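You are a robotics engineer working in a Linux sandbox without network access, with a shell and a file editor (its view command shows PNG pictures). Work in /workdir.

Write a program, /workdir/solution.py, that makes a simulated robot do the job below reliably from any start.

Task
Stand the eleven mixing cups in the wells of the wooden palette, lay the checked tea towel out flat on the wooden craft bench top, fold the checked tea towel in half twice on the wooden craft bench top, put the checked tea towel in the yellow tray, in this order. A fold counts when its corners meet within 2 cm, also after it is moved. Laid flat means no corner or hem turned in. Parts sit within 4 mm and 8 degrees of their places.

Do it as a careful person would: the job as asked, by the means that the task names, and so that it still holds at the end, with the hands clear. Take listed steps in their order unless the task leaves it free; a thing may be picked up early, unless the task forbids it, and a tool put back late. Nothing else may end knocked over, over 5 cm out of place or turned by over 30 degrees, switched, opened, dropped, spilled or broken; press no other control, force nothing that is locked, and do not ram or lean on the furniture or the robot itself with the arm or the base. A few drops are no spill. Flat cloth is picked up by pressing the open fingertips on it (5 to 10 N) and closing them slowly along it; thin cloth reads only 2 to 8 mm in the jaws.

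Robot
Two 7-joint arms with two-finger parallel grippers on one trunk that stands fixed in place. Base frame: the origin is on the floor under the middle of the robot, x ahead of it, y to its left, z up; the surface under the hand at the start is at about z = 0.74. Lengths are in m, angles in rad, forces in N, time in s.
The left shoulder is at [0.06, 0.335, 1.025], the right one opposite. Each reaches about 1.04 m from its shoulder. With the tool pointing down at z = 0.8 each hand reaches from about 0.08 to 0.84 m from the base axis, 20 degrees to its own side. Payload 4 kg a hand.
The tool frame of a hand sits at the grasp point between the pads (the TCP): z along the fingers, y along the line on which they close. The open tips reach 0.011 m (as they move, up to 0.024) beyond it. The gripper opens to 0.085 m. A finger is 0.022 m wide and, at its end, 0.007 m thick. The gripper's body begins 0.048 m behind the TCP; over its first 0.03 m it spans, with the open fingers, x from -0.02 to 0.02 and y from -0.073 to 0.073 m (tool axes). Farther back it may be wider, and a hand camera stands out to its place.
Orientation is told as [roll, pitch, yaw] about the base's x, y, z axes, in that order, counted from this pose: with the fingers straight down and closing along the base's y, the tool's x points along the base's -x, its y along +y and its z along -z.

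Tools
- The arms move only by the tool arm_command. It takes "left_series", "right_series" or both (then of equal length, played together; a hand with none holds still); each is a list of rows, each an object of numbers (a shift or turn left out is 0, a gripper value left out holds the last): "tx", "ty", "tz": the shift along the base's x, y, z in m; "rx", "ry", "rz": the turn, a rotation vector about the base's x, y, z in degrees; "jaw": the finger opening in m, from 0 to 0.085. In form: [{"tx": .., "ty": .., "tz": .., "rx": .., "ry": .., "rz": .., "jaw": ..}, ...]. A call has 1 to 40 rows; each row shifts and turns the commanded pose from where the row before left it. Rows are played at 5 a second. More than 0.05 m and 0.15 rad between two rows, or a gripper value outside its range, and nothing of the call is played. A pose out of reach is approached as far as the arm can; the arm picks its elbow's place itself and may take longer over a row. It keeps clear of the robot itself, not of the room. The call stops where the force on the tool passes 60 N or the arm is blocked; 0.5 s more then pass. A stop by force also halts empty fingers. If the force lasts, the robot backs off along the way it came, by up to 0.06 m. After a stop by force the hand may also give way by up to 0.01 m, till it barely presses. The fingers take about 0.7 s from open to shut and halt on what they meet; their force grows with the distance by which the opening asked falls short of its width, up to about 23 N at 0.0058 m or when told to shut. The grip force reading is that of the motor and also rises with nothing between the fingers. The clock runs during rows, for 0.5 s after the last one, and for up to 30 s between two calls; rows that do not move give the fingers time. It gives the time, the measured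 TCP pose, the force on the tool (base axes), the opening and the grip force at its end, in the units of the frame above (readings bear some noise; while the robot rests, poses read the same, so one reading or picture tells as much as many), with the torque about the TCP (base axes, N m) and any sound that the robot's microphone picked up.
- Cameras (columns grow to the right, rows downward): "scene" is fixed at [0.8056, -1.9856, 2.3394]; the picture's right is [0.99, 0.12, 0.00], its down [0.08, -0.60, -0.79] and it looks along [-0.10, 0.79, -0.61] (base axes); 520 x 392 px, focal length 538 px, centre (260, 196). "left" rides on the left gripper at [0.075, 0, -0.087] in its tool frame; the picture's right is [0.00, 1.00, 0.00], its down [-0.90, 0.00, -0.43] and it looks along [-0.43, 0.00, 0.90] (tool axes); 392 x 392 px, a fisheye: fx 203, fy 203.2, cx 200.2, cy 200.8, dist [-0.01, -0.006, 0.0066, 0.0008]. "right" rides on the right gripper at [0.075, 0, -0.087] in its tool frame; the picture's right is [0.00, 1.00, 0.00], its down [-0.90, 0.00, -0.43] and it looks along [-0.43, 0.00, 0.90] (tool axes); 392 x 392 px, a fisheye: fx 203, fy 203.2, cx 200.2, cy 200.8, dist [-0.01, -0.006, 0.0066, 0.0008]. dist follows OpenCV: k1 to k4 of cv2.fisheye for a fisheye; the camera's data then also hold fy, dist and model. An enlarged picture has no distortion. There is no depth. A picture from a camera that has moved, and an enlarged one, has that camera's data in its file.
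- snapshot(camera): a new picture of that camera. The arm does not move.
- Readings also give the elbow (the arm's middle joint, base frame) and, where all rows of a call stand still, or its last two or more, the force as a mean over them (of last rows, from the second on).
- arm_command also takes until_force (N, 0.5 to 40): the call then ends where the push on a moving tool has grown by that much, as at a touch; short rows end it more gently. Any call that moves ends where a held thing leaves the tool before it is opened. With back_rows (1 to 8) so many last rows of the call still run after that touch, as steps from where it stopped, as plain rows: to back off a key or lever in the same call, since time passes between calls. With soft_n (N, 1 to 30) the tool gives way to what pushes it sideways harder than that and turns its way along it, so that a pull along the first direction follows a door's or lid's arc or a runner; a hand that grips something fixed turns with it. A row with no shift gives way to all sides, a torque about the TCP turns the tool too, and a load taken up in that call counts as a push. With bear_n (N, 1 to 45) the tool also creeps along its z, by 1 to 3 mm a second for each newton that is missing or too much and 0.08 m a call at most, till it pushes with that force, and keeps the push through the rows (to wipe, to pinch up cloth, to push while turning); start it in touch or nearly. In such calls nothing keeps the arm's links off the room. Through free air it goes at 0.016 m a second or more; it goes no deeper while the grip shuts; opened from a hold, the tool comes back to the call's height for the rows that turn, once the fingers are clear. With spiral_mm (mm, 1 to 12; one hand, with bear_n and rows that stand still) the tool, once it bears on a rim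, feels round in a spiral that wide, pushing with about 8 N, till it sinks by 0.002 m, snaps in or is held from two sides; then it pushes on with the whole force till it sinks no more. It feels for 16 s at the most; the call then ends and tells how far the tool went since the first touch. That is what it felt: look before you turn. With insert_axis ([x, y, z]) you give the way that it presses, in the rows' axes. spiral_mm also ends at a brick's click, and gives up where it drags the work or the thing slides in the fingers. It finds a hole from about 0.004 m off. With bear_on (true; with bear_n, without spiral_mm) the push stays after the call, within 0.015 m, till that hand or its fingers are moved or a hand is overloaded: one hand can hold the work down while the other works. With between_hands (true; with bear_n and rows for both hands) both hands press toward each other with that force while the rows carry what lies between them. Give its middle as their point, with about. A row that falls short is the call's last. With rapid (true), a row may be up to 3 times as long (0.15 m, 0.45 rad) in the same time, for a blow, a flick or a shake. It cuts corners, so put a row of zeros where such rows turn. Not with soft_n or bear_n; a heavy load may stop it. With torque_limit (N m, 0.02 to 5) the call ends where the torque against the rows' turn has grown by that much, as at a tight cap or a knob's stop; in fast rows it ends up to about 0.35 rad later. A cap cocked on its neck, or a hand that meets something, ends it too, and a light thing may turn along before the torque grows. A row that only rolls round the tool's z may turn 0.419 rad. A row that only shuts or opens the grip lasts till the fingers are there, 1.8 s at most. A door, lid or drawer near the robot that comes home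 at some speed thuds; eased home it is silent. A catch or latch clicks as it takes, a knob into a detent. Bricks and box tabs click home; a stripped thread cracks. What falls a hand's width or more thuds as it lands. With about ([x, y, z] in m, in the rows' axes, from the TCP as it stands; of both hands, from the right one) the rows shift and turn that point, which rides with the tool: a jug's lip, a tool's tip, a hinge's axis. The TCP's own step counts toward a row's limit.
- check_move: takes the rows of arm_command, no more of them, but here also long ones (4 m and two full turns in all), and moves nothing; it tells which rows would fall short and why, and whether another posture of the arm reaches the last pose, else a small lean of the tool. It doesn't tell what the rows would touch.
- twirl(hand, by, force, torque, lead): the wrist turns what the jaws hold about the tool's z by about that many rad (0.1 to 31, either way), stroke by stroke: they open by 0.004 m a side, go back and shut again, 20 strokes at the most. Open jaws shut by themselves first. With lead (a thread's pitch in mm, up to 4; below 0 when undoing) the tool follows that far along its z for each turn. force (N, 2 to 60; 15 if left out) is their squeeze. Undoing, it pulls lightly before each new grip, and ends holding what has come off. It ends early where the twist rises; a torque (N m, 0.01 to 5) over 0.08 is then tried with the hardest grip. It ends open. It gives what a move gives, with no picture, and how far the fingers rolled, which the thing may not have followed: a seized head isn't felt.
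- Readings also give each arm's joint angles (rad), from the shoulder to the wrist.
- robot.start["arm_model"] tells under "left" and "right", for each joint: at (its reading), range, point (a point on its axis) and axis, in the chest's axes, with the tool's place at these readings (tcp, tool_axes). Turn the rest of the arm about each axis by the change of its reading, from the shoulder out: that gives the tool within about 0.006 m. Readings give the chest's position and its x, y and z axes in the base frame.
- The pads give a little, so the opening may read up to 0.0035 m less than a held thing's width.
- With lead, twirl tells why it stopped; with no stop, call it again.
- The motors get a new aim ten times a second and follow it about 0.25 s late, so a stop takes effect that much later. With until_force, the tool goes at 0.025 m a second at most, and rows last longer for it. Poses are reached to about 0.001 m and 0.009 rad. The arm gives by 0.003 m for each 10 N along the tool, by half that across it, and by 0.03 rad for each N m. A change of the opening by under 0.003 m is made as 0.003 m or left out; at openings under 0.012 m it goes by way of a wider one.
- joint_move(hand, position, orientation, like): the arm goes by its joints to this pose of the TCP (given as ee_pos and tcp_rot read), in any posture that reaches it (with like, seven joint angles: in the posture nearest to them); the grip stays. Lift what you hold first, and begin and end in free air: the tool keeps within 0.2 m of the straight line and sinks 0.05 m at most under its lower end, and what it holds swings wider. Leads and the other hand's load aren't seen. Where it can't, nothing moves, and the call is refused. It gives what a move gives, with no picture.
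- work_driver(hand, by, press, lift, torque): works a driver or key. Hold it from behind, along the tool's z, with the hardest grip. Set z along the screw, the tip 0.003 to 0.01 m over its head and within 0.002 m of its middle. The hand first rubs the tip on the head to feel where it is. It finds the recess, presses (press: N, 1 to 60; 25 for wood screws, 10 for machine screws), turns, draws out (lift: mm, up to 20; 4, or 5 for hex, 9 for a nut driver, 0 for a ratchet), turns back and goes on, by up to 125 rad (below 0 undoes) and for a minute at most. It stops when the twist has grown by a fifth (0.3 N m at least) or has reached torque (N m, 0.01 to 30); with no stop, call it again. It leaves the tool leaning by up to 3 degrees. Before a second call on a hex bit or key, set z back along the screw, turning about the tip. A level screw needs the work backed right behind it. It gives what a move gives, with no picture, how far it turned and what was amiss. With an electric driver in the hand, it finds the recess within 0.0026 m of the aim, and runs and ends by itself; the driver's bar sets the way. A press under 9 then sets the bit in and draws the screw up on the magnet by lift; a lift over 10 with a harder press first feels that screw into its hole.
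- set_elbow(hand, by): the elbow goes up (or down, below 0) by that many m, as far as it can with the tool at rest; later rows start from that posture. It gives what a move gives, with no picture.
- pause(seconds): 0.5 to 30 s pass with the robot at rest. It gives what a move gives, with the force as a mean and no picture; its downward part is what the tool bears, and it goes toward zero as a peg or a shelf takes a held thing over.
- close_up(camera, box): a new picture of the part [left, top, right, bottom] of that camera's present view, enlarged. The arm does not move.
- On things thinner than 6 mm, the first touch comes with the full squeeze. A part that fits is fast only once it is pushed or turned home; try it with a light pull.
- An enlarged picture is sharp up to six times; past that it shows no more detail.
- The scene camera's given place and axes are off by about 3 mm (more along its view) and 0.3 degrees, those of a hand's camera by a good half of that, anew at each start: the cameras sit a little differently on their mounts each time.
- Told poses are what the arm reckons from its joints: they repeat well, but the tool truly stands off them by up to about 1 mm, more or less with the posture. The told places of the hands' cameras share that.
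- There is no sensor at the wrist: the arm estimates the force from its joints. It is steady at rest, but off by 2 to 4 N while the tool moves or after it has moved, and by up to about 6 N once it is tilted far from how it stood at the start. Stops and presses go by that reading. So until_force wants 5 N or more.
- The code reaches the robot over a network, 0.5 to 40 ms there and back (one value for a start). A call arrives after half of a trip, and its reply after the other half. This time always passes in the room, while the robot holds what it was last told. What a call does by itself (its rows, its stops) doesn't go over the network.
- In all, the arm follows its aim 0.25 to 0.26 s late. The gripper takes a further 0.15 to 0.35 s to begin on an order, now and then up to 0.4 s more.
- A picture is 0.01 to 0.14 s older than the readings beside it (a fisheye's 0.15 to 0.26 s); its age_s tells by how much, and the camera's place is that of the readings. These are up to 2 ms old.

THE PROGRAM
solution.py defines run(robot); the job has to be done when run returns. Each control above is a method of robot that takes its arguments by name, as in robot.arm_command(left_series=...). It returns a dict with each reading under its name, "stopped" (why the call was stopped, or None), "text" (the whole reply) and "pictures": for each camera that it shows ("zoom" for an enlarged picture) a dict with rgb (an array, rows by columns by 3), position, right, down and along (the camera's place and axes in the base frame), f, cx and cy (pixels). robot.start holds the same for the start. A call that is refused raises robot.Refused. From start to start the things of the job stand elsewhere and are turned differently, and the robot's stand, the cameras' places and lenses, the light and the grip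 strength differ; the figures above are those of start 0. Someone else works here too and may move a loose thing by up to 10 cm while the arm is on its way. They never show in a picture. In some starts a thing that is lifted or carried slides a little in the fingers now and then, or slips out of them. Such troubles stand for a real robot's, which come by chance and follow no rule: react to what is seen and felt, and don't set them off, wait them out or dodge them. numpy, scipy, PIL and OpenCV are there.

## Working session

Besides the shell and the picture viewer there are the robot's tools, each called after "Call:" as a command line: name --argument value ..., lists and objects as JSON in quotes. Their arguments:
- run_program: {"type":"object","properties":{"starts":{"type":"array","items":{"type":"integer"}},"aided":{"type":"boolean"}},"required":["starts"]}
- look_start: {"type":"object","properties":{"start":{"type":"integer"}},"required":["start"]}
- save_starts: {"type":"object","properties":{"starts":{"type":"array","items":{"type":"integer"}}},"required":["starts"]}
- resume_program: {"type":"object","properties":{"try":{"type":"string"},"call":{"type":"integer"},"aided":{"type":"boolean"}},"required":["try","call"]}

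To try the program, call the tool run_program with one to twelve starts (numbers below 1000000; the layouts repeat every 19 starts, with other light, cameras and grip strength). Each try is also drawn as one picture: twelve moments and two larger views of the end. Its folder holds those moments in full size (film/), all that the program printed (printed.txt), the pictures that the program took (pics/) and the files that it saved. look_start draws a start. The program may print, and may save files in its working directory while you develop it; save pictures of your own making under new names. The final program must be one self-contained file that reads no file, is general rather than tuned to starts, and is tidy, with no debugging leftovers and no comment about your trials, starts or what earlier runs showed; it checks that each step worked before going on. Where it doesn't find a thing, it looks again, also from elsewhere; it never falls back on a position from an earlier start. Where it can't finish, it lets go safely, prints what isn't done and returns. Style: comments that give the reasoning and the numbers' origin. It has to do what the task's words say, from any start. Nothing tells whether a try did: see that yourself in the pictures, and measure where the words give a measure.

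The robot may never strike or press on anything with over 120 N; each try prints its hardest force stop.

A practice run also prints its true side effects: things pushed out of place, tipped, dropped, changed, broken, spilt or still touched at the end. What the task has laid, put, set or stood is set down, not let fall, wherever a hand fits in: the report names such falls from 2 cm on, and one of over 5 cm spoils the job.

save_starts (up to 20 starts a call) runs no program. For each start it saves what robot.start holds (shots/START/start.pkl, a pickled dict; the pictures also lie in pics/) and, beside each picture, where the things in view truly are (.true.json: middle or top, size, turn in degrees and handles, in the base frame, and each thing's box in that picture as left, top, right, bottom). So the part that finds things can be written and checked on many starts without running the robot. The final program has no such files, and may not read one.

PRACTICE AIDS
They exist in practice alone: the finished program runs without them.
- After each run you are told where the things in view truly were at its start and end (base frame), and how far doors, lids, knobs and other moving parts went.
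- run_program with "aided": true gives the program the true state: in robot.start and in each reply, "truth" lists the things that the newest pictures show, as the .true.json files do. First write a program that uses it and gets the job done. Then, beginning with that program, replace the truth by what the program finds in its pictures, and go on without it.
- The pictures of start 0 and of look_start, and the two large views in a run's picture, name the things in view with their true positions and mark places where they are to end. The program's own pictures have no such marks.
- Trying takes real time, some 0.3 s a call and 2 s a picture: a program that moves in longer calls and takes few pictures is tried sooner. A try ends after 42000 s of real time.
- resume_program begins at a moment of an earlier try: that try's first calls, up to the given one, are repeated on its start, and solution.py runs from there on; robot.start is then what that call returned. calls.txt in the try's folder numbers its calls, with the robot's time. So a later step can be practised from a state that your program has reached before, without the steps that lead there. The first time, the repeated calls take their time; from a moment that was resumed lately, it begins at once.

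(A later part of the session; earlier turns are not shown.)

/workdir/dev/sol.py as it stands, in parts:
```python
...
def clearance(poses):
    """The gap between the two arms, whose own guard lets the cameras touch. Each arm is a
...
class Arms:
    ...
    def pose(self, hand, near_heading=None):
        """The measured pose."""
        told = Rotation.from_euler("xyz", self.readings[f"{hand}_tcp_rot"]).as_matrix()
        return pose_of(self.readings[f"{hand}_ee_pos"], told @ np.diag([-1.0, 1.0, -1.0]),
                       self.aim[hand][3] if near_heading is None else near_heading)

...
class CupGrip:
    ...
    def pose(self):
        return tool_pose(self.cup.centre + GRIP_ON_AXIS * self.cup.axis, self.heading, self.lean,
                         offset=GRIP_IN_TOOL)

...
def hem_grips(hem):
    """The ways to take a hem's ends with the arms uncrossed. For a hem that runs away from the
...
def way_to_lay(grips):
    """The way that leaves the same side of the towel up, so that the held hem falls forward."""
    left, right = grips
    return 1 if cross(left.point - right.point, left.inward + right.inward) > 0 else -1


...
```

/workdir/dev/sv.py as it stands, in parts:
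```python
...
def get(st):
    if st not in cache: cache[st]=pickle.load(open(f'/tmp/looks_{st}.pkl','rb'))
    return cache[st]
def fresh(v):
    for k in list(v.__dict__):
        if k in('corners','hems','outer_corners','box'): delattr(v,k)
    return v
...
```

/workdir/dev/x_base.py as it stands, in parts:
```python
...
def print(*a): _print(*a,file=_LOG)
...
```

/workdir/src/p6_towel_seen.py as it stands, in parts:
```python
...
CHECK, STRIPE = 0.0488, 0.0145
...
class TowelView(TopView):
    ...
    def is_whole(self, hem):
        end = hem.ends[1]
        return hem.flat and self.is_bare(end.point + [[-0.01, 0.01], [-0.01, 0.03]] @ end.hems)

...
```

View /workdir/view/w1.jpg

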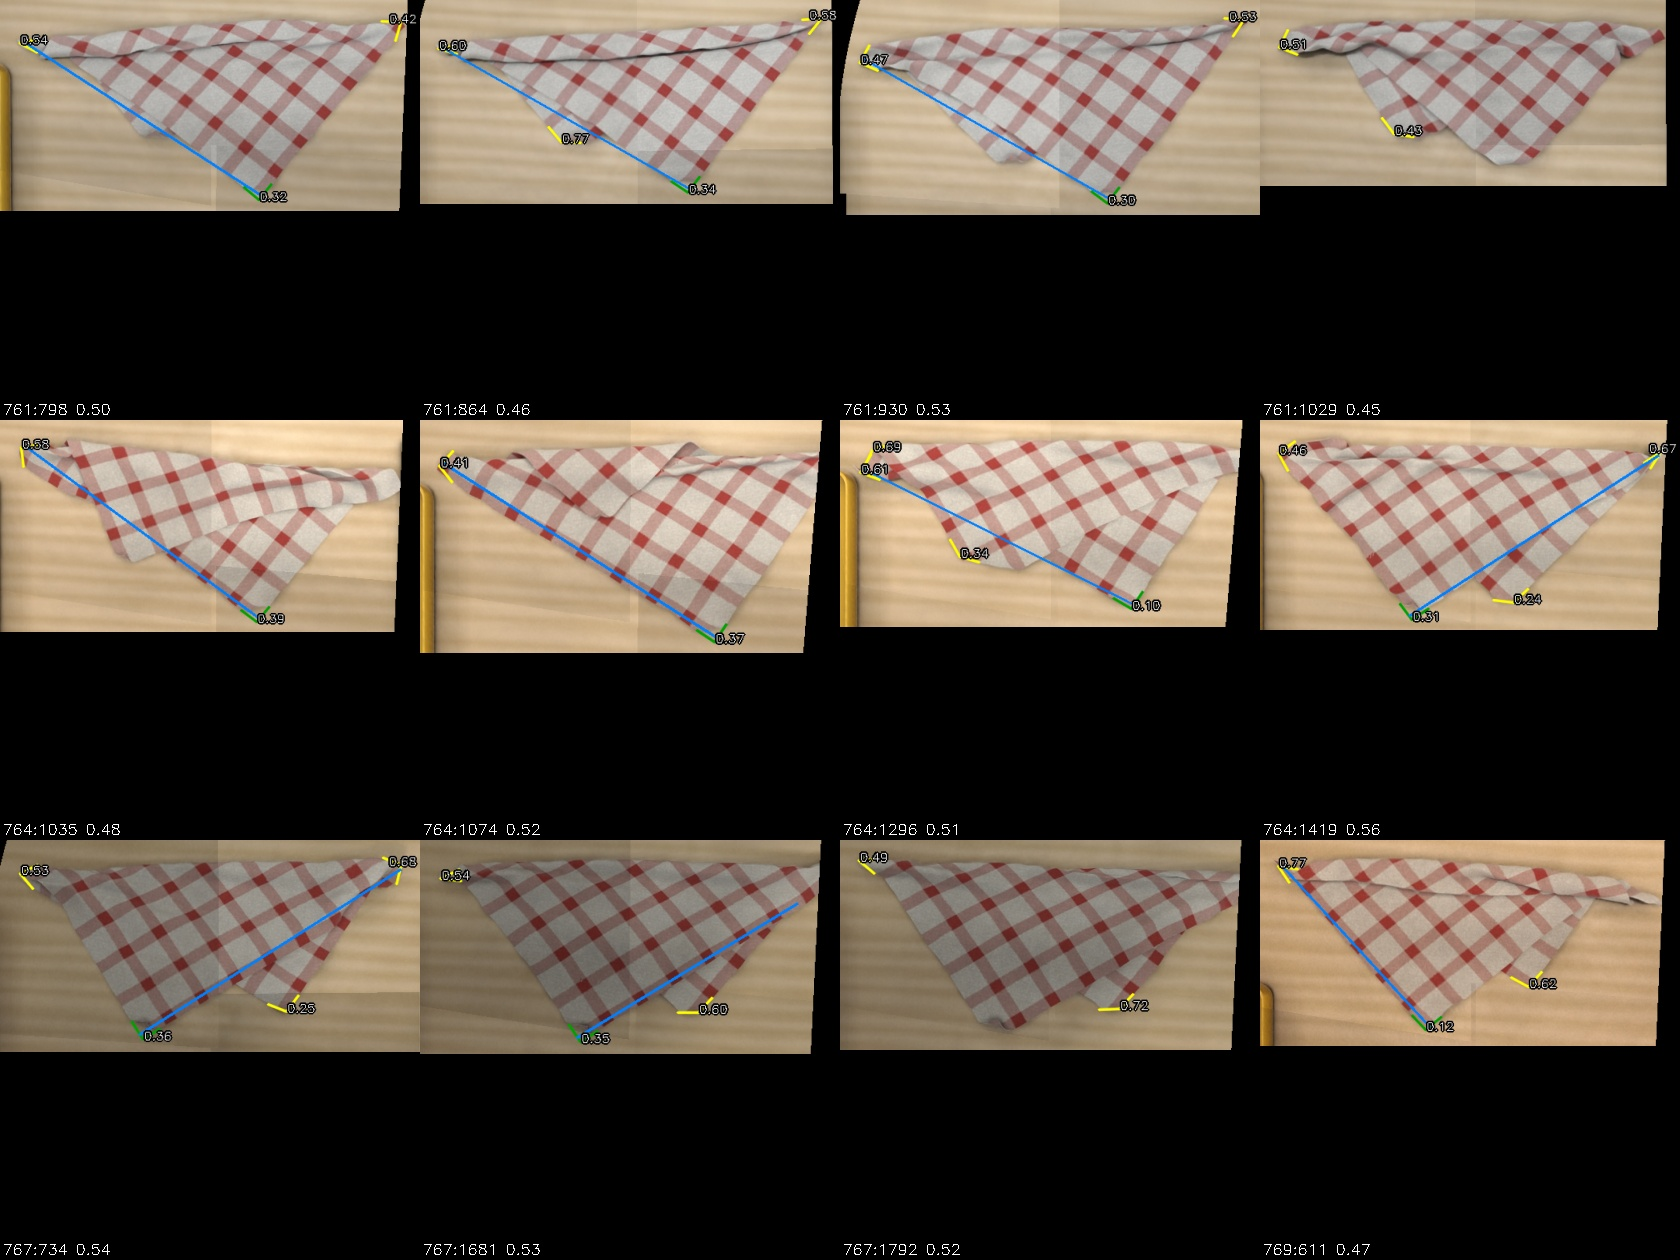

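```bash
cd /workdir
cat > /tmp/bl.py <<'E'
import sys; sys.path.insert(0,'/workdir/dev')
from sv import *
rec=[]
so.log=lambda *a: rec.append(a) if a[0]=='  blunt' else None
for st in sys.argv[1:]:
    for c,t,v in get(st):
        rec.clear(); fresh(v)
        try: C=v.corners
        except Trouble: continue
        if rec and min(r[2] for r in rec)<0.26:
            print(st,c,f'{v.share:.2f}','real',sum(k.real and not k.blunt for k in C),'blunt',sum(k.blunt for k in C),[(r[2],round(r[3]*1000)) for r in rec])
E
(python3 /tmp/bl.py 761 769 > /tmp/o1 &  python3 /tmp/bl.py 764 767 > /tmp/o2; wait); cat /tmp/o1 /tmp/o2 | awk '$3<0.95' | cut -c1-110; echo; cat /tmp/o1 /tmp/o2 | awk '$3>=0.95' | awk 'NR%4==0' | cut -c1-110
```

```text
761 303 0.35 real 0 blunt 0 [(0.25, 18)]
761 623 0.31 real 0 blunt 1 [(0.14, 16), (0.53, 5)]
761 693 0.35 real 0 blunt 0 [(0.46, 14), (0.31, 6), (0.21, 18)]
761 798 0.50 real 0 blunt 1 [(0.04, 14)]
761 813 0.38 real 0 blunt 0 [(0.2, 7)]
761 831 0.44 real 0 blunt 1 [(0.07, 15), (0.67, 2)]
761 864 0.46 real 0 blunt 1 [(0.09, 15), (0.56, 25)]
761 897 0.49 real 0 blunt 1 [(0.06, 13)]
761 930 0.53 real 0 blunt 1 [(0.05, 13), (0.5, 15)]
761 963 0.45 real 0 blunt 1 [(0.08, 14)]
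761 996 0.47 real 0 blunt 1 [(0.08, 15)]
761 1234 0.34 real 0 blunt 0 [(0.64, 6), (0.22, 15)]
761 1267 0.46 real 1 blunt 0 [(0.24, 17)]
761 1358 0.87 real 2 blunt 0 [(0.27, 3), (0.23, 21)]
761 1417 0.76 real 1 blunt 1 [(0.42, 8), (0.32, 4), (0.1, 15)]
761 1431 0.80 real 1 blunt 1 [(0.33, 3), (0.33, 2), (0.1, 13)]
761 1513 0.86 real 1 blunt 1 [(0.47, 8), (0.5, 2), (0.08, 13)]
761 1558 0.81 real 1 blunt 1 [(0.41, 6), (0.37, 17), (0.09, 13)]
761 1604 0.77 real 1 blunt 1 [(0.6, 8), (0.1, 13)]
761 1649 0.80 real 1 blunt 1 [(0.34, 1), (0.41, 4), (0.08, 13)]
761 1695 0.79 real 1 blunt 1 [(0.34, 1), (0.45, 0), (0.08, 13)]
761 1741 0.80 real 1 blunt 1 [(0.47, 4), (0.46, 3), (0.08, 13)]
761 1809 0.52 real 3 blunt 0 [(0.21, 5)]
761 1835 0.27 real 1 blunt 0 [(0.21, 2), (0.28, 4), (0.18, 6)]
761 1861 0.27 real 1 blunt 1 [(0.21, 2), (0.27, 4), (0.18, 7)]
761 1885 0.26 real 1 blunt 0 [(0.25, 2), (0.28, 4), (0.21, 7)]
761 1911 0.26 real 1 blunt 0 [(0.26, 2), (0.29, 5), (0.22, 7)]
769 258 0.35 real 0 blunt 0 [(0.57, 26), (0.22, 0)]
769 491 0.28 real 1 blunt 0 [(0.43, 8), (0.21, 22)]
769 520 0.28 real 1 blunt 0 [(0.43, 7), (0.21, 21)]
769 572 0.47 real 0 blunt 1 [(0.08, 12), (0.59, 3), (0.66, 7)]
769 633 0.48 real 0 blunt 0 [(0.21, 8)]
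769 684 0.82 real 1 blunt 1 [(0.07, 11), (0.22, 3)]
769 713 0.89 real 1 blunt 0 [(0.23, 6), (0.3, 6), (0.31, 5)]
769 776 0.52 real 3 blunt 0 [(0.21, 7)]
769 815 0.26 real 0 blunt 0 [(0.37, 0), (0.74, 6), (0.31, 5), (0.25, 9)]
769 924 0.88 real 1 blunt 1 [(0.46, 6), (0.09, 10), (0.42, 0)]
769 1030 0.27 real 3 blunt 0 [(0.25, 3)]
769 1054 0.27 real 1 blunt 0 [(0.56, 15), (0.25, 4), (0.24, 8)]
769 1083 0.27 real 1 blunt 0 [(0.39, 4), (0.26, 5), (0.24, 7)]
769 1167 0.79 real 0 blunt 1 [(0.33, 15), (0.14, 12), (0.46, 2)]
769 1182 0.84 real 1 blunt 0 [(0.21, 10), (0.24, 5)]
769 1312 0.51 real 3 blunt 0 [(0.21, 15)]
769 1337 0.26 real 0 blunt 0 [(0.25, 11), (0.21, 1), (0.25, 2), (0.22, 5)]
769 1363 0.26 real 0 blunt 0 [(0.24, 11), (0.21, 2), (0.25, 2), (0.22, 5)]
769 1387 0.27 real 3 blunt 0 [(0.22, 2)]
769 1413 0.27 real 3 blunt 0 [(0.22, 2)]
764 254 0.33 real 0 blunt 0 [(0.19, 2), (0.56, 6)]
764 270 0.34 real 0 blunt 1 [(0.5, 13), (0.18, 1), (0.63, 9)]
764 451 0.48 real 0 blunt 1 [(0.07, 14)]
764 484 0.55 real 0 blunt 1 [(0.35, 7), (0.07, 14)]
764 523 0.53 real 0 blunt 1 [(0.07, 14), (0.36, 2)]
764 574 0.76 real 1 blunt 1 [(0.56, 1), (0.06, 14), (0.33, 11)]
764 605 0.85 real 1 blunt 1 [(0.13, 16), (0.46, 3)]
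764 648 0.90 real 1 blunt 1 [(0.42, 1), (0.09, 12), (0.48, 3)]
764 690 0.88 real 1 blunt 1 [(0.13, 11), (0.43, 4), (0.37, 12)]
764 733 0.88 real 1 blunt 1 [(0.4, 1), (0.08, 13), (0.41, 3)]
764 775 0.89 real 1 blunt 1 [(0.13, 11), (0.43, 4), (0.4, 13)]
764 818 0.89 real 1 blunt 1 [(0.4, 7), (0.07, 14), (0.42, 3)]
764 860 0.88 real 1 blunt 1 [(0.12, 11), (0.39, 2), (0.4, 13)]
764 915 0.89 real 1 blunt 1 [(0.38, 9), (0.07, 13), (0.36, 2)]
764 956 0.53 real 3 blunt 1 [(0.13, 11)]
764 982 0.28 real 1 blunt 0 [(0.65, 10), (0.29, 1), (0.23, 3)]
764 1035 0.48 real 0 blunt 1 [(0.08, 17), (0.21, 12)]
764 1074 0.52 real 0 blunt 1 [(0.07, 16)]
764 1122 0.45 real 0 blunt 1 [(0.35, 0), (0.06, 12)]
764 1146 0.83 real 1 blunt 1 [(0.07, 11), (0.51, 16), (0.41, 9)]
764 1187 0.77 real 1 blunt 1 [(0.06, 11), (0.5, 5), (0.51, 3)]
764 1200 0.84 real 1 blunt 1 [(0.06, 11), (0.48, 2), (0.53, 3)]
764 1218 0.72 real 0 blunt 1 [(0.62, 2), (0.44, 6), (0.23, 2), (0.06, 13)]
764 1257 0.56 real 0 blunt 1 [(0.16, 5)]
764 1347 0.51 real 1 blunt 1 [(0.08, 17)]
764 1419 0.56 real 0 blunt 1 [(0.27, 11), (0.09, 15)]
764 1458 0.53 real 1 blunt 1 [(0.17, 18)]
764 1491 0.86 real 1 blunt 1 [(0.47, 5), (0.52, 11), (0.09, 17)]
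764 1505 0.89 real 1 blunt 1 [(0.49, 7), (0.42, 6), (0.09, 16)]
764 1566 0.83 real 1 blunt 1 [(0.35, 3), (0.07, 14)]
764 1626 0.89 real 1 blunt 1 [(0.35, 2), (0.45, 5), (0.08, 14)]
764 1672 0.93 real 1 blunt 1 [(0.26, 2), (0.26, 3), (0.07, 14)]
764 1718 0.93 real 1 blunt 1 [(0.24, 2), (0.26, 3), (0.07, 14)]
764 1764 0.92 real 1 blunt 1 [(0.29, 1), (0.34, 4), (0.07, 14)]
764 1810 0.93 real 1 blunt 1 [(0.25, 2), (0.28, 3), (0.07, 14)]
764 1858 0.91 real 1 blunt 1 [(0.31, 2), (0.35, 3), (0.07, 14)]
764 1904 0.92 real 1 blunt 1 [(0.29, 2), (0.38, 2), (0.07, 14)]
764 1949 0.93 real 1 blunt 1 [(0.28, 2), (0.28, 2), (0.07, 14)]
764 1995 0.92 real 1 blunt 1 [(0.32, 2), (0.34, 2), (0.07, 15)]
764 2041 0.93 real 1 blunt 1 [(0.27, 3), (0.31, 3), (0.07, 14)]
767 346 0.45 real 0 blunt 1 [(0.15, 19)]
767 370 0.47 real 0 blunt 1 [(0.07, 18)]
767 477 0.56 real 0 blunt 1 [(0.07, 18)]
767 661 0.27 real 1 blunt 0 [(0.31, 2), (0.39, 3), (0.23, 5)]
767 675 0.26 real 1 blunt 0 [(0.32, 1), (0.39, 2), (0.23, 3)]
767 716 0.42 real 0 blunt 0 [(0.3, 0), (0.18, 18)]
767 734 0.54 real 0 blunt 1 [(0.37, 6), (0.07, 15)]
767 767 0.52 real 1 blunt 1 [(0.08, 18)]
767 818 0.77 real 0 blunt 1 [(0.43, 1), (0.36, 0), (0.06, 17), (0.29, 3)]
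767 833 0.47 real 0 blunt 1 [(0.07, 17)]
767 898 0.87 real 1 blunt 1 [(0.6, 10), (0.27, 1), (0.07, 16)]
767 944 0.86 real 1 blunt 1 [(0.6, 18), (0.32, 2), (0.06, 15)]
767 992 0.87 real 1 blunt 1 [(0.43, 1), (0.59, 1), (0.06, 15)]
767 1038 0.89 real 1 blunt 1 [(0.42, 3), (0.58, 1), (0.06, 15)]
767 1086 0.89 real 1 blunt 1 [(0.4, 2), (0.5, 3), (0.06, 15)]
767 1132 0.89 real 1 blunt 1 [(0.38, 5), (0.51, 5), (0.06, 14)]
767 1180 0.90 real 1 blunt 1 [(0.43, 3), (0.61, 0), (0.06, 15)]
767 1226 0.90 real 1 blunt 1 [(0.34, 5), (0.53, 5), (0.06, 14)]
767 1274 0.88 real 1 blunt 1 [(0.25, 1), (0.61, 1), (0.06, 14)]
767 1398 0.32 real 0 blunt 0 [(0.23, 20)]
767 1681 0.53 real 0 blunt 1 [(0.52, 2), (0.07, 15)]
767 1714 0.54 real 0 blunt 2 [(0.17, 10), (0.07, 18)]
767 1831 0.53 real 0 blunt 1 [(0.07, 19)]
767 1868 0.35 real 0 blunt 0 [(0.21, 10), (0.58, 0)]

761 1385 0.99 real 2 blunt 2 [(0.1, 14), (0.11, 18)]
761 1494 0.99 real 3 blunt 1 [(0.1, 12)]
761 1585 0.97 real 3 blunt 1 [(0.09, 12)]
761 1676 0.98 real 3 blunt 1 [(0.09, 12)]
761 1768 0.98 real 3 blunt 1 [(0.09, 13)]
769 1237 1.00 real 3 blunt 1 [(0.12, 10)]
764 661 1.02 real 2 blunt 2 [(0.16, 11), (0.07, 14)]
764 746 1.02 real 2 blunt 2 [(0.15, 11), (0.08, 15)]
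764 831 1.03 real 2 blunt 2 [(0.11, 11), (0.07, 14)]
764 899 1.03 real 2 blunt 2 [(0.13, 16), (0.07, 12)]
764 1547 1.01 real 3 blunt 1 [(0.08, 14)]
764 1640 1.03 real 3 blunt 1 [(0.07, 13)]
764 1732 1.03 real 3 blunt 1 [(0.07, 13)]
764 1824 1.03 real 3 blunt 1 [(0.07, 13)]
764 1917 1.03 real 3 blunt 1 [(0.08, 14)]
764 2009 1.03 real 3 blunt 1 [(0.07, 13)]
767 562 0.99 real 3 blunt 0 [(0.21, 2)]
767 958 1.00 real 3 blunt 1 [(0.07, 15)]
767 1052 1.01 real 3 blunt 1 [(0.07, 14)]
767 1146 1.01 real 3 blunt 1 [(0.06, 14)]
767 1240 1.02 real 3 blunt 1 [(0.06, 14)]
```

```bash
cd /workdir; grep -h -i "tray\|board" runs/085_start761/printed.txt | head -3; ls runs/085_start761 | head; python3 dev/sv.py w2.jpg 761:1371 761:1385 761:1460 761:1572 764:632 764:661 764:1547 764:1640 767:925 767:1006 767:1100 767:1288
```

```text
Done: put the towel in the tray.
calls.txt
film
film.png
pics
printed.txt
solution.py
```

View /workdir/view/w2.jpg

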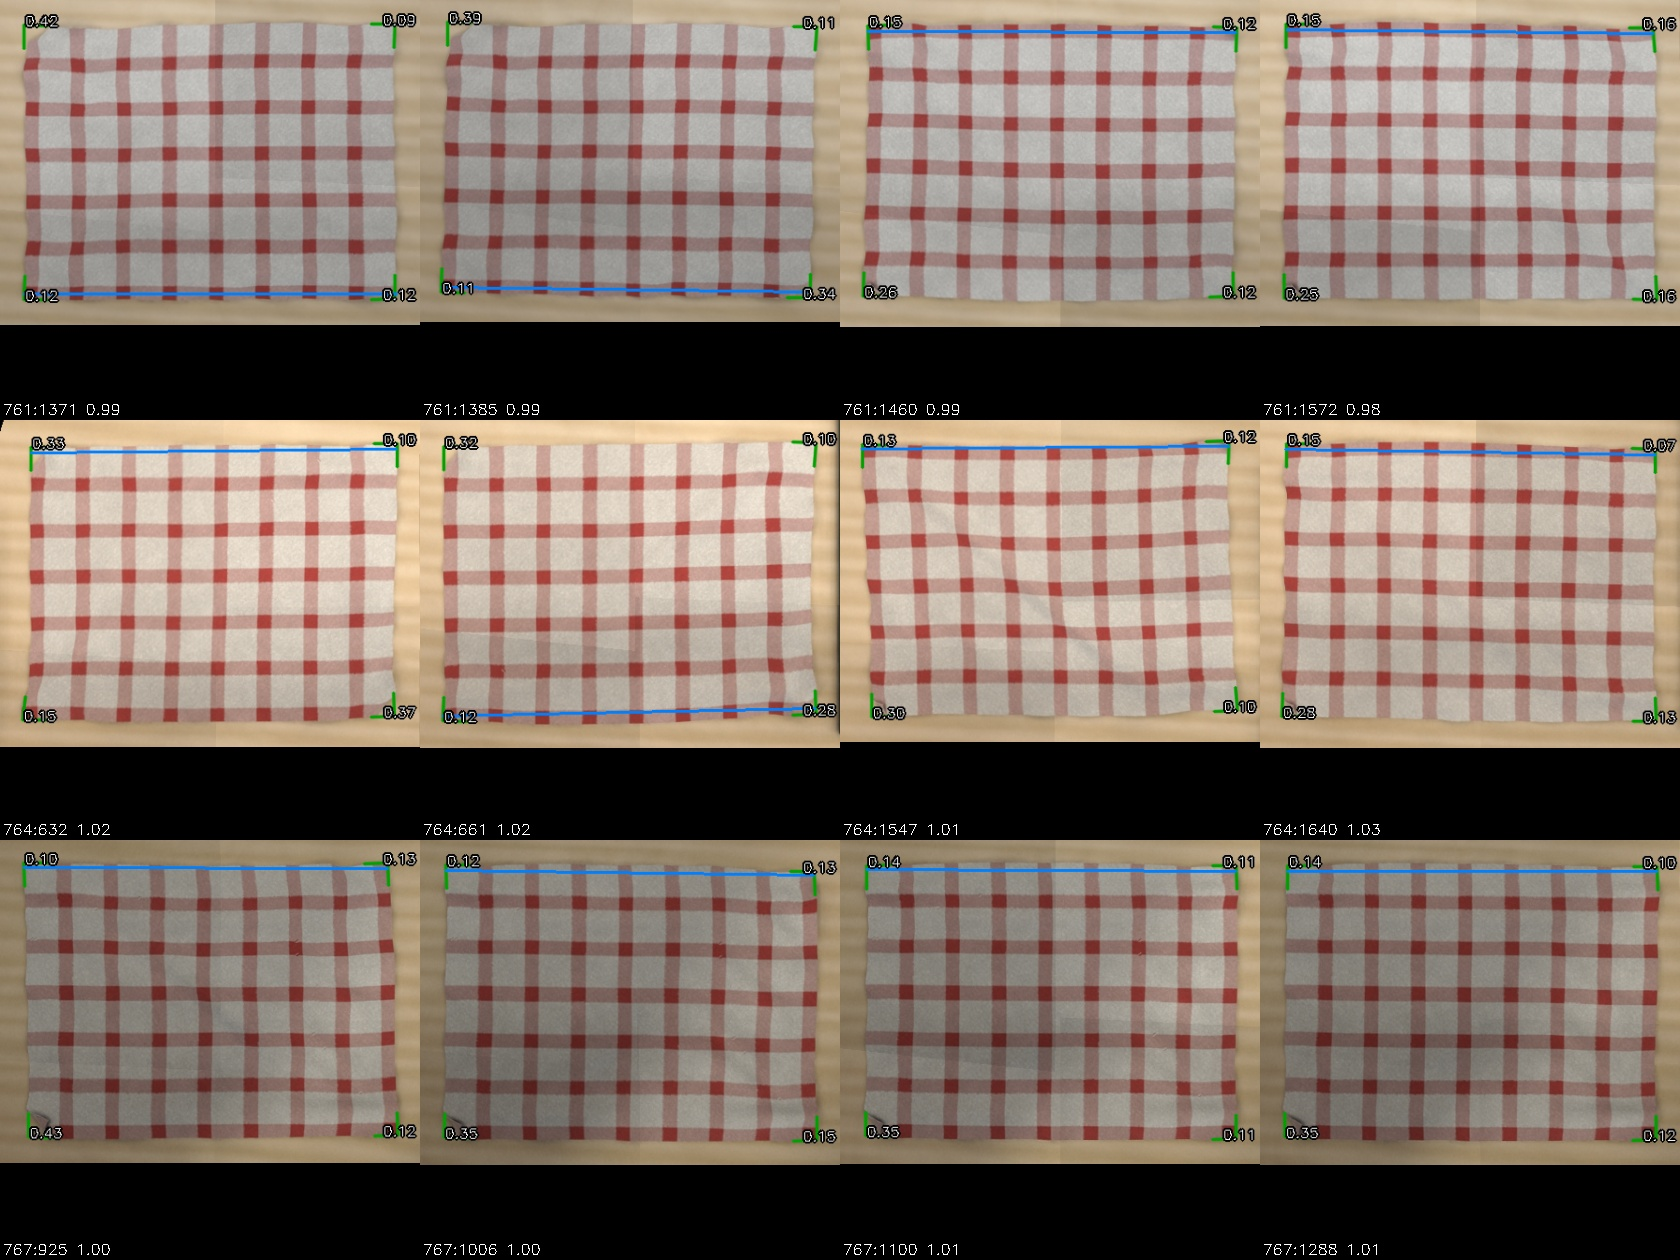

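```bash
cd /workdir; cat > /tmp/m.py <<'E'
import sys; sys.path.insert(0,'/workdir/dev')
from sv import *
EX={'761':0.345,'764':0.345,'767':0.295,'769':0.245}
for a in '761:1460 761:1585 764:661 764:1640 767:1006 767:1100'.split():
    st,c=a.split(':'); c,t,v=min(get(st),key=lambda x:abs(x[0]-int(c))); fresh(v)
    print(a,v.centre.round(3),[(k.point.round(2).tolist(),k.blunt) for k in v.outer_corners])
    for hem in v.hems:
        if not v.is_whole(hem): continue
        for g in hem_grips(hem):
            try:
                P={x.hand:x.pose(0.0) for x in g}; [x.pose(0.09) for x in g]; r='clear %.3f'%clearance(P)+str([(round(p[3]),p[4:].round()) for p in P.values()])
            except Trouble as e: r=str(e)
            print('   ',round(hem.length/CHECK,1),[x.point.round(2) for x in g],way_to_lay(g),r)
E
python3 /tmp/m.py
```

```text
761:1460 [ 0.546 -0.008] [([0.4, -0.2], False), ([0.69, -0.21], False), ([0.69, 0.19], False), ([0.4, 0.19], True)]
    8.0 [array([0.66, 0.15]), array([ 0.66, -0.17])] 1 clear 0.130[(-88, array([-0., -0.])), (89, array([ 0., -0.]))]
    8.0 [array([0.66, 0.15]), array([ 0.66, -0.17])] 1 clear 0.131[(-89, array([-0., -0.])), (88, array([ 0., -0.]))]
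    8.0 [array([0.44, 0.16]), array([ 0.43, -0.17])] -1 clear 0.133[(-90, array([-0.,  0.])), (93, array([0., 0.]))]
    6.0 [array([ 0.66, -0.17]), array([ 0.44, -0.17])] 1 clear 0.001[(-183, array([ -1., -15.])), (2, array([ 0., -0.]))]
    6.0 [array([ 0.44, -0.17]), array([ 0.66, -0.17])] -1 clear 0.042[(2, array([ 0., -0.])), (-3, array([-0., -0.]))]
    6.0 [array([ 0.66, -0.17]), array([ 0.44, -0.17])] 1 clear 0.001[(-183, array([ -1., -15.])), (2, array([ 0., -0.]))]
    6.0 [array([ 0.44, -0.17]), array([ 0.66, -0.17])] -1 clear 0.043[(2, array([ 0., -0.])), (-3, array([-0., -0.]))]
    6.0 [array([0.44, 0.16]), array([0.66, 0.15])] 1 clear 0.001[(-2, array([-0., -0.])), (181, array([  0., -15.]))]
    6.0 [array([0.66, 0.15]), array([0.44, 0.16])] -1 clear 0.040[(1, array([ 0., -0.])), (-2, array([-0., -0.]))]
761:1585 [ 0.599 -0.016] [([0.46, -0.22], False), ([0.74, -0.2], False), ([0.74, 0.18], False), ([0.45, 0.17], True)]
    8.0 [array([0.71, 0.15]), array([ 0.71, -0.17])] 1 clear 0.126[(-89, array([-0., -0.])), (92, array([0., 0.]))]
    8.0 [array([0.71, 0.15]), array([ 0.71, -0.17])] 1 clear 0.126[(-89, array([-0., -0.])), (92, array([0., 0.]))]
    8.0 [array([0.49, 0.14]), array([ 0.49, -0.18])] -1 clear 0.133[(-89, array([-0., -0.])), (91, array([0., 0.]))]
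    6.0 [array([ 0.71, -0.18]), array([ 0.49, -0.18])] 1 the left hand cannot pinch at [ 0.71 -0.18]
    6.0 [array([ 0.49, -0.18]), array([ 0.71, -0.18])] -1 clear 0.010[(4, array([ 0., -0.])), (7, array([ 0., -0.]))]
    6.0 [array([ 0.71, -0.18]), array([ 0.49, -0.18])] 1 clear -0.055[(-174, array([  3., -30.])), (3, array([ 0., -0.]))]
    6.0 [array([ 0.49, -0.18]), array([ 0.71, -0.18])] -1 clear 0.009[(3, array([ 0., -0.])), (6, array([ 0., -0.]))]
    6.0 [array([0.49, 0.14]), array([0.71, 0.15])] 1 clear -0.021[(1, array([ 0., -0.])), (181, array([  0., -20.]))]
    6.0 [array([0.71, 0.15]), array([0.49, 0.14])] -1 clear 0.014[(1, array([ 0., -0.])), (1, array([ 0., -0.]))]
764:661 [ 0.545 -0.02 ] [([0.4, -0.22], True), ([0.69, -0.22], False), ([0.69, 0.18], True), ([0.4, 0.18], False)]
    8.0 [array([0.43, 0.14]), array([ 0.44, -0.18])] -1 clear 0.138[(-91, array([-0.,  0.])), (92, array([0., 0.]))]
    8.0 [array([0.66, 0.14]), array([ 0.66, -0.18])] 1 clear 0.136[(-90, array([-0., -0.])), (88, array([ 0., -0.]))]
    6.0 [array([ 0.66, -0.19]), array([ 0.44, -0.19])] 1 clear -0.004[(-183, array([ -1., -20.])), (2, array([ 0., -0.]))]
    6.0 [array([ 0.44, -0.19]), array([ 0.66, -0.19])] -1 clear 0.042[(2, array([ 0., -0.])), (-3, array([-0., -0.]))]
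    6.0 [array([0.43, 0.15]), array([0.66, 0.15])] 1 clear 0.008[(-3, array([-0., -0.])), (180, array([ -0., -15.]))]
    6.0 [array([0.66, 0.15]), array([0.43, 0.15])] -1 clear 0.046[(0, array([-0., -0.])), (-3, array([-0., -0.]))]
764:1640 [ 0.544 -0.013] [([0.4, -0.21], False), ([0.69, -0.21], False), ([0.69, 0.18], False), ([0.4, 0.19], True)]
    8.0 [array([0.66, 0.15]), array([ 0.66, -0.18])] 1 clear 0.136[(-90, array([-0.,  0.])), (88, array([ 0., -0.]))]
    8.0 [array([0.66, 0.15]), array([ 0.66, -0.18])] 1 clear 0.136[(-90, array([-0., -0.])), (89, array([ 0., -0.]))]
    8.0 [array([0.43, 0.15]), array([ 0.43, -0.18])] -1 clear 0.140[(-91, array([-0.,  0.])), (90, array([0., 0.]))]
    6.0 [array([ 0.65, -0.18]), array([ 0.43, -0.18])] 1 clear -0.008[(-180, array([ -0., -20.])), (2, array([ 0., -0.]))]
    6.0 [array([ 0.43, -0.18]), array([ 0.65, -0.18])] -1 clear 0.048[(2, array([ 0., -0.])), (0, array([-0., -0.]))]
    6.0 [array([ 0.65, -0.18]), array([ 0.43, -0.18])] 1 clear -0.009[(-180, array([ -0., -20.])), (2, array([ 0., -0.]))]
    6.0 [array([ 0.43, -0.18]), array([ 0.65, -0.18])] -1 clear 0.046[(2, array([ 0., -0.])), (0, array([-0., -0.]))]
    6.0 [array([0.43, 0.16]), array([0.66, 0.15])] 1 clear 0.005[(-1, array([-0., -0.])), (180, array([ -0., -15.]))]
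    6.0 [array([0.66, 0.15]), array([0.43, 0.16])] -1 clear 0.042[(0, array([-0., -0.])), (-1, array([-0., -0.]))]
767:1006 [ 0.531 -0.028] [([0.39, -0.23], False), ([0.67, -0.22], False), ([0.68, 0.17], False), ([0.39, 0.17], True)]
    8.0 [array([0.65, 0.13]), array([ 0.64, -0.19])] 1 clear 0.132[(-91, array([-0.,  0.])), (91, array([0., 0.]))]
    8.0 [array([0.65, 0.13]), array([ 0.64, -0.19])] 1 clear 0.132[(-91, array([-0.,  0.])), (90, array([ 0., -0.]))]
    8.0 [array([0.42, 0.13]), array([ 0.42, -0.19])] -1 clear 0.135[(-92, array([-0.,  0.])), (91, array([0., 0.]))]
    6.0 [array([ 0.64, -0.19]), array([ 0.42, -0.19])] 1 clear -0.014[(-177, array([  1., -20.])), (1, array([ 0., -0.]))]
    6.0 [array([ 0.42, -0.19]), array([ 0.64, -0.19])] -1 clear 0.049[(1, array([ 0., -0.])), (3, array([ 0., -0.]))]
    6.0 [array([ 0.63, -0.19]), array([ 0.42, -0.19])] 1 clear -0.016[(-177, array([  1., -20.])), (0, array([ 0., -0.]))]
    6.0 [array([ 0.42, -0.19]), array([ 0.63, -0.19])] -1 clear 0.049[(0, array([ 0., -0.])), (3, array([ 0., -0.]))]
    6.0 [array([0.42, 0.14]), array([0.65, 0.14])] 1 clear 0.014[(-1, array([-0., -0.])), (181, array([  0., -10.]))]
    6.0 [array([0.65, 0.14]), array([0.42, 0.14])] -1 clear 0.047[(1, array([ 0., -0.])), (-1, array([-0., -0.]))]
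767:1100 [ 0.532 -0.018] [([0.39, -0.22], False), ([0.68, -0.22], False), ([0.68, 0.18], False), ([0.39, 0.18], True)]
    8.0 [array([0.65, 0.14]), array([ 0.64, -0.18])] 1 clear 0.135[(-90, array([-0.,  0.])), (90, array([0., 0.]))]
    8.0 [array([0.65, 0.14]), array([ 0.65, -0.18])] 1 clear 0.135[(-89, array([-0., -0.])), (90, array([0., 0.]))]
    8.0 [array([0.42, 0.14]), array([ 0.42, -0.18])] -1 clear 0.134[(-92, array([-0.,  0.])), (91, array([0., 0.]))]
    6.0 [array([ 0.64, -0.18]), array([ 0.42, -0.18])] 1 clear 0.003[(-179, array([  0., -15.])), (1, array([ 0., -0.]))]
    6.0 [array([ 0.42, -0.18]), array([ 0.64, -0.18])] -1 clear 0.050[(1, array([ 0., -0.])), (1, array([ 0., -0.]))]
    6.0 [array([ 0.64, -0.18]), array([ 0.42, -0.18])] 1 clear 0.002[(-179, array([  0., -15.])), (0, array([ 0., -0.]))]
    6.0 [array([ 0.42, -0.18]), array([ 0.64, -0.18])] -1 clear 0.050[(0, array([ 0., -0.])), (1, array([ 0., -0.]))]
    6.0 [array([0.42, 0.15]), array([0.65, 0.15])] 1 clear 0.012[(-1, array([-0., -0.])), (182, array([  0., -10.]))]
    6.0 [array([0.65, 0.15]), array([0.42, 0.15])] -1 clear 0.047[(2, array([ 0., -0.])), (-1, array([-0., -0.]))]
```

```bash
cd /workdir; sed -n '1018,1040p;1064,1088p' runs/085_start767/calls.txt | cut -c1-170; grep -n "FLIP\|== by hem" runs/08[0-4]_start*/log.txt 2>/dev/null | awk '{print $6,$7,$8}' | sort | uniq -c | sort -k1nr | awk '$3<0.26' | head -20; ls src_bak24 src_bak25 >/dev/null
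```

```text
1018 1584.7 s pause
1019 1584.7 s snapshot
1020 1584.9 s close_up
1021 1584.9 s close_up
1022 1585.0 s close_up
1023 1585.0 s close_up
1024 1585.5 s check_move
1025 1588.4 s arm_command
1026 1589.7 s arm_command
1027 1593.6 s arm_command
1028 1594.6 s arm_command
1029 1598.1 s arm_command
1030 1598.1 s check_move
1031 1600.0 s arm_command
1032 1606.2 s arm_command
1033 1609.6 s arm_command
1034 1611.2 s arm_command
1035 1612.5 s arm_command
1036 1614.8 s arm_command
1037 1616.0 s pause
1038 1616.0 s snapshot
1039 1616.1 s close_up
1040 1616.2 s close_up
1064 1640.9 s pause
1065 1640.9 s snapshot
1066 1641.0 s close_up
1067 1641.1 s close_up
1068 1641.1 s close_up
1069 1641.1 s close_up
1070 1641.5 s check_move
1071 1641.5 s check_move
1072 1641.5 s check_move
1073 1644.0 s arm_command
1074 1646.0 s arm_command
1075 1649.9 s arm_command
1076 1650.9 s arm_command
1077 1655.1 s arm_command
1078 1655.2 s check_move
1079 1657.8 s arm_command
1080 1664.0 s arm_command
1081 1667.4 s arm_command
1082 1669.2 s arm_command
1083 1670.5 s arm_command
1084 1672.8 s arm_command
1085 1674.0 s pause
1086 1674.1 s snapshot
1087 1674.3 s close_up
1088 1674.3 s close_up
     11 hem 0.21 -1
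      7 hem 0.21 1
      3 hem 0.218 -1
      3 hem 0.219 -1
      3 hem 0.221 1
      2 hem 0.212 -1
      2 hem 0.218 1
      2 hem 0.219 1
      2 hem 0.22 -1
      2 hem 0.222 1
      1   
      1 hem 0.211 -1
      1 hem 0.214 1
      1 hem 0.215 -1
      1 hem 0.216 -1
      1 hem 0.216 1
      1 hem 0.217 -1
      1 hem 0.221 -1
      1 hem 0.222 -1
      1 hem 0.224 -1
```

```bash
cd /workdir; cat src/p4* | sed -n '1,188p'; sed -n '150,200p' runs/085_start771/calls.txt | cut -c1-150; head -20 runs/085_start771/printed.txt
```

```text
# ----------------------------------------------------------------------------------------
# Seeing the palette and the cups. All sizes were measured in top views.
# ----------------------------------------------------------------------------------------

PALETTE_SIZE, PALETTE_Z = (0.21, 0.148), BOARD_Z + 0.014
WELL_RADIUS, WELL_FLOOR_Z = 0.017, PALETTE_Z - 0.009
# Three staggered rows, along the palette's long and short side.
WELLS = np.array([(0.052 * (i - (count - 1) / 2), 0.048 * row)
                  for row, count in ((-1, 4), (0, 3), (1, 4)) for i in range(count)])
CUP_HEIGHT, RIM_RADIUS, MOUTH_RADIUS, BASE_RADIUS, CHAMFER = 0.026, 0.017, 0.01475, 0.0155, 0.002
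CIRCLE = direction(np.arange(0, 360, 7.5)).T
GREY = 0.1  # a cup's colour lies within 0.04 of grey, the wood's and the board's 0.2 from it


@dataclass
class Cup:
    centre: np.ndarray
    tilt: float = 0.0     # 0 standing, 90 lying, 180 upside down
    towards: float = 0.0  # the bearing of its mouth

    @classmethod
    def resting(cls, xy, support_z, tilt=0.0, towards=0.0):
        cup = cls(at_height(xy, support_z), tilt, towards)
        cup.centre[2] += cup.height_above_support
        return cup

    @property
    def axis(self):
        up, level = direction(self.tilt)
        return at_height(level * direction(self.towards), up)

    @property
    def height_above_support(self):
        """Of its centre."""
        up, level = np.abs(direction(self.tilt))
        return CUP_HEIGHT / 2 * up + BASE_RADIUS * level

    def ring(self, radius, height):
        """A circle round its axis, at this height above its base."""
        level = at_height(direction(self.towards + 90), 0.0)
        return (self.centre + (height - CUP_HEIGHT / 2) * self.axis
                + radius * CIRCLE @ [np.cross(level, self.axis), level])


class CupPicture:
    """A close-up in which a cup is known by its edges. Its colours tell little: it is glossy,
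    and mirrors the board or the wood."""

    def __init__(self, picture, near):
        self.picture = picture
        self.scale = picture["f"] / camera_coordinates(picture, near)[2]  # pixels a metre
        redness, yellowness, brightness = colours(picture["rgb"], picture["cast"], self.scale / 4000)
        self.layers = np.dstack([2 * redness, 2 * yellowness, brightness])

    def steps_across(self, points, gap, shifts):
        """The change of colour from inside to outside, all round the outline of these points."""
        hull = cv2.convexHull(np.float32(project(self.picture, points)))[:, 0]
        hull = np.vstack([hull, hull[:1]])
        passed = np.cumsum([0, *np.linalg.norm(np.diff(hull, axis=0), axis=1)])
        marks = np.linspace(0, passed[-1], 81)
        marks = np.transpose([np.interp(marks, passed, coordinate) for coordinate in hull.T])
        outward = np.diff(marks, axis=0)[:, ::-1] * [1, -1] * (gap * self.scale * 80 / passed[-1])
        middles = (marks[1:] + marks[:-1]) / 2 + shifts[:, None]
        inner, outer = (cv2.remap(self.layers, np.float32(middles + step), None, cv2.INTER_LINEAR,
                                  borderMode=cv2.BORDER_REPLICATE) for step in (-outward, outward))
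        return outer - inner

    def likeness(self, cup, gap, shifts=((0.0, 0.0, 0.0),)):
        """For each shift of the cup, the part of its outline that shows. If its mouth faces the
        camera, a bright rim adds to that, and the lack of one counts against it."""
        shifts = project(self.picture, cup.centre + shifts) - project(self.picture, cup.centre)
        body = np.vstack([cup.ring(RIM_RADIUS, CUP_HEIGHT), cup.ring(BASE_RADIUS, CHAMFER),
                          cup.ring(BASE_RADIUS - CHAMFER, 0.0)])
        outline = np.tanh(np.linalg.norm(self.steps_across(body, gap, shifts), axis=-1) / 0.35)
        mouth = cup.ring(MOUTH_RADIUS, CUP_HEIGHT)
        facing = unit(self.picture["position"] - mouth.mean(axis=0)) @ cup.axis
        rim = np.tanh(self.steps_across(mouth, gap, shifts)[..., 2] / 0.25) - 0.25
        return outline.mean(axis=1) + np.clip(3 * facing, 0, 1) * rim.mean(axis=1)

    def is_grey(self, cup):
        pixels = np.float32([project(self.picture, cup.ring(0.006, CUP_HEIGHT - 0.006))])
        colour = np.median(cv2.remap(self.layers, pixels, None, cv2.INTER_LINEAR)[0], axis=0)
        return np.linalg.norm(colour[:2] / 2) < GREY

    def best_match(self, guesses):
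        """The cup that best fits the picture within 18 mm of one of these, and its likeness."""
        def posed(fit):
            return Cup(fit[:3], min(np.linalg.norm(fit[3:]), 180), bearing(fit[3:]))

        steps = np.arange(-0.018, 0.019, 0.0015)
        shifts = at_height(list(itertools.product(steps, steps)), 0.0)
        rough = []
        for cup in guesses:
            scores = self.likeness(cup, 0.0012, shifts)
            rough.append((scores.max(), *cup.centre + shifts[scores.argmax()],
                          *cup.tilt * direction(cup.towards)))
        matches = []
        for fit in np.array(sorted(rough)[-5:])[:, 1:]:
            for gap in (0.001, 0.0004):
                fit = climb(lambda fit, gap=gap: self.likeness(posed(fit), gap)[0], fit,
                            gap * np.array([1, 1, 3, 6000, 6000]))
            cup = posed(fit)
            matches.append((cup, self.likeness(cup, 0.0006)[0] * self.is_grey(cup)))
        return max(matches, key=lambda match: match[1])

    def cup_near(self, xy, support_z):
        """The cup near a point, however it stands or lies; None if there is none. A real one has
        a likeness of 1.1 or more if its mouth shows, and else of 0.8, or 0.65 from afar."""
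        guesses = [Cup.resting(xy, support_z, tilt, towards)
                   for tilt, step in ((0, 360), (30, 30), (88, 15), (180, 360))
                   for towards in range(0, 360, step)]
        cup, likeness = self.best_match(guesses[:1])
        if likeness < 1.2 or cup.tilt > 10:
            cup, likeness = self.best_match(guesses)
        log('    fit', np.round(xy, 3), cup, round(likeness, 2))  # DEV
        return cup if likeness > (0.6 if self.picture["position"][2] > support_z + 0.25 else 0.7) else None


def well_centres(palette):
    return palette.centre + WELLS @ palette.axes


def fit_wells(eyes, guess, heading):
    """The palette's pose from the shaded edges of its empty wells, and by how much the camera
    is lower than told, which makes them look too large."""
    eyes.arms.move({"right": viewing_pose("right", guess.centre, 0.22, heading)}, rapid=True)
    low, high = guess.centre - 0.11, guess.centre + 0.11
    pictures = [eyes.snapshot("right"), *eyes.tiles("right", low, high, PALETTE_Z)]
    view = TopView(pictures, low, high, PALETTE_Z, 0.0005)
    shade = cv2.GaussianBlur(view.brightness, (0, 0), 0.0006 / view.cell)
    empty = WELLS[view.sample(view.yellowness, well_centres(guess)) > GREY]
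    if not empty.size:
        return guess, 0.0

    def contrast(fit, gap):
        centres = fit[:2] + fit[3] * empty @ Rectangle(fit[:2], fit[2], PALETTE_SIZE).axes
        inner, outer = (view.sample(shade, centres[:, None] + (fit[3] * WELL_RADIUS + d) * CIRCLE)
                        for d in (-gap, gap))
        return np.tanh((outer - inner) / 0.15).mean()

    fit = np.array([*guess.centre, guess.angle, 1.0])
    for gap in (0.005, 0.001):
        fit = climb(lambda fit, gap=gap: contrast(fit, gap), fit, [gap, gap, 400 * gap, 5 * gap])
    log('wells', len(empty), fit, contrast(fit, 0.001))  # DEV
    if contrast(fit, 0.001) < 0.4:
        raise Trouble("the palette's wells were not found")
    return Rectangle(fit[:2], fit[2], PALETTE_SIZE), (view.eye[2] - PALETTE_Z) * (1 - 1 / fit[3])


def palette_on(board, view):
    """Roughly: the largest patch of wood on the green board."""
    wood = (board.outside(view.xy) < -0.006) & (view.redness > 0.09) & (view.yellowness > 0.12)
    patch = largest_part(closed(opened(wood, 0.003 / view.cell), 0.02 / view.cell))
    if view.area(patch) < 0.5 * np.prod(PALETTE_SIZE):
        raise Trouble("the palette was not found")
    return Rectangle.around(view.at_level(view.outline(patch), PALETTE_Z))


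def calibrate(eyes, guess):
    """Find how the right camera sits on its mount, which may be off by more than a cup's
    1.5 mm of play in its well, and return the palette's pose. Seen from opposite headings, the
    palette is displaced by that error in opposite ways."""
    (first, second), lower = zip(*(fit_wells(eyes, guess, heading) for heading in (90, -90)))
    error = at_height((second.centre - first.centre) / 2, np.mean(lower))
    eyes.mount_error["right"] += error @ tool_axes(eyes.arms.pose("right"))
    log('mount error', eyes.mount_error["right"])  # DEV
    return Rectangle((first.centre + second.centre) / 2, (first.angle + second.angle) / 2,
                     PALETTE_SIZE)


def grey_spots(view, edge_x):
    """Where there may be cups: the middles of small pale patches that show whole. Patches with
    red in them belong to the towel. Beyond the bench's edge, only what outshines the floor counts."""
    inside = view.xy[..., 0] - edge_x
    beyond = view.seen & (inside > -0.025) & (inside < 0.003)
    if beyond.any():
        beyond &= view.brightness > np.median(view.brightness[beyond]) + 0.3
    pale = view.seen & (view.yellowness < GREY) & (view.redness > -GREY) & ((inside >= 0.003) | beyond)
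    labels, count = ndimage.label(opened(pale, 0.0045 / view.cell))
    cut_off = set(labels[ndimage.binary_dilation(~view.seen, iterations=2)])
    spots = []
    for patch in (labels == label for label in range(1, count + 1) if label not in cut_off):
        if view.area(patch) < 0.006 and view.redness[patch].max() < 0.3:
            depth = ndimage.distance_transform_edt(patch) * view.cell
            while depth.max() > 0.0055:
                spots.append(view.xy.reshape(-1, 2)[depth.argmax()])
                depth[np.linalg.norm(view.xy - spots[-1], axis=-1) < 0.028] = 0
    return [view.at_level(spot, BOARD_Z + CUP_HEIGHT / 2) for spot in spots]
150 166.0 s snapshot
151 166.2 s close_up
152 167.0 s close_up
153 167.8 s close_up
154 168.6 s close_up
155 169.3 s close_up
156 174.1 s arm_command
157 175.3 s pause
158 175.4 s close_up
159 177.8 s arm_command
160 179.7 s arm_command
161 181.2 s arm_command
162 182.9 s arm_command
163 187.2 s arm_command
164 190.1 s arm_command
165 191.2 s arm_command
166 192.3 s arm_command
167 194.7 s set_elbow
168 199.0 s arm_command
169 200.3 s pause
170 200.3 s close_up
171 201.7 s arm_command
172 203.6 s arm_command
173 205.2 s arm_command
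174 206.1 s arm_command
175 207.4 s arm_command
176 208.9 s arm_command
177 209.9 s arm_command
178 211.0 s arm_command
179 212.2 s pause
180 212.2 s close_up
181 214.2 s set_elbow
182 217.6 s arm_command
183 218.8 s pause
184 218.8 s close_up
185 221.1 s arm_command
186 223.0 s arm_command
187 224.3 s arm_command
188 225.2 s arm_command
189 228.1 s arm_command
190 230.1 s arm_command
191 231.5 s arm_command
192 232.6 s arm_command
193 234.9 s set_elbow
194 239.2 s arm_command
195 240.4 s pause
196 240.5 s close_up
197 241.9 s arm_command
198 243.8 s arm_command
199 245.5 s arm_command
200 246.4 s arm_command
Trying again, because stopped in row 6 (right hand): the force on the tool passed its limit at 79 N (the readings are from after the stop); the commanded pose is now the measured one.
Trying again, because a cup is out of reach.
Trying again, because a cup is out of reach.
Trying again, because a cup is out of reach.
Trying again, because a cup is out of reach.
Trying again, because a cup is out of reach.
Trying again, because a cup is out of reach.
Trying again, because a cup is out of reach.
Trying again, because a cup is out of reach.
Trying again, because a cup is out of reach.
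Trying again, because a cup is out of reach.
Trying again, because a cup is out of reach.
Trying again, because a cup is out of reach.
Trying again, because a cup is out of reach.
Trying again, because a cup is out of reach.
Stopping, because only 10 cups are seen in their wells.
NOT done: stand the cups in the wells.
NOT done: lay the towel out flat.
NOT done: fold the towel twice.
NOT done: put the towel in the tray.
```

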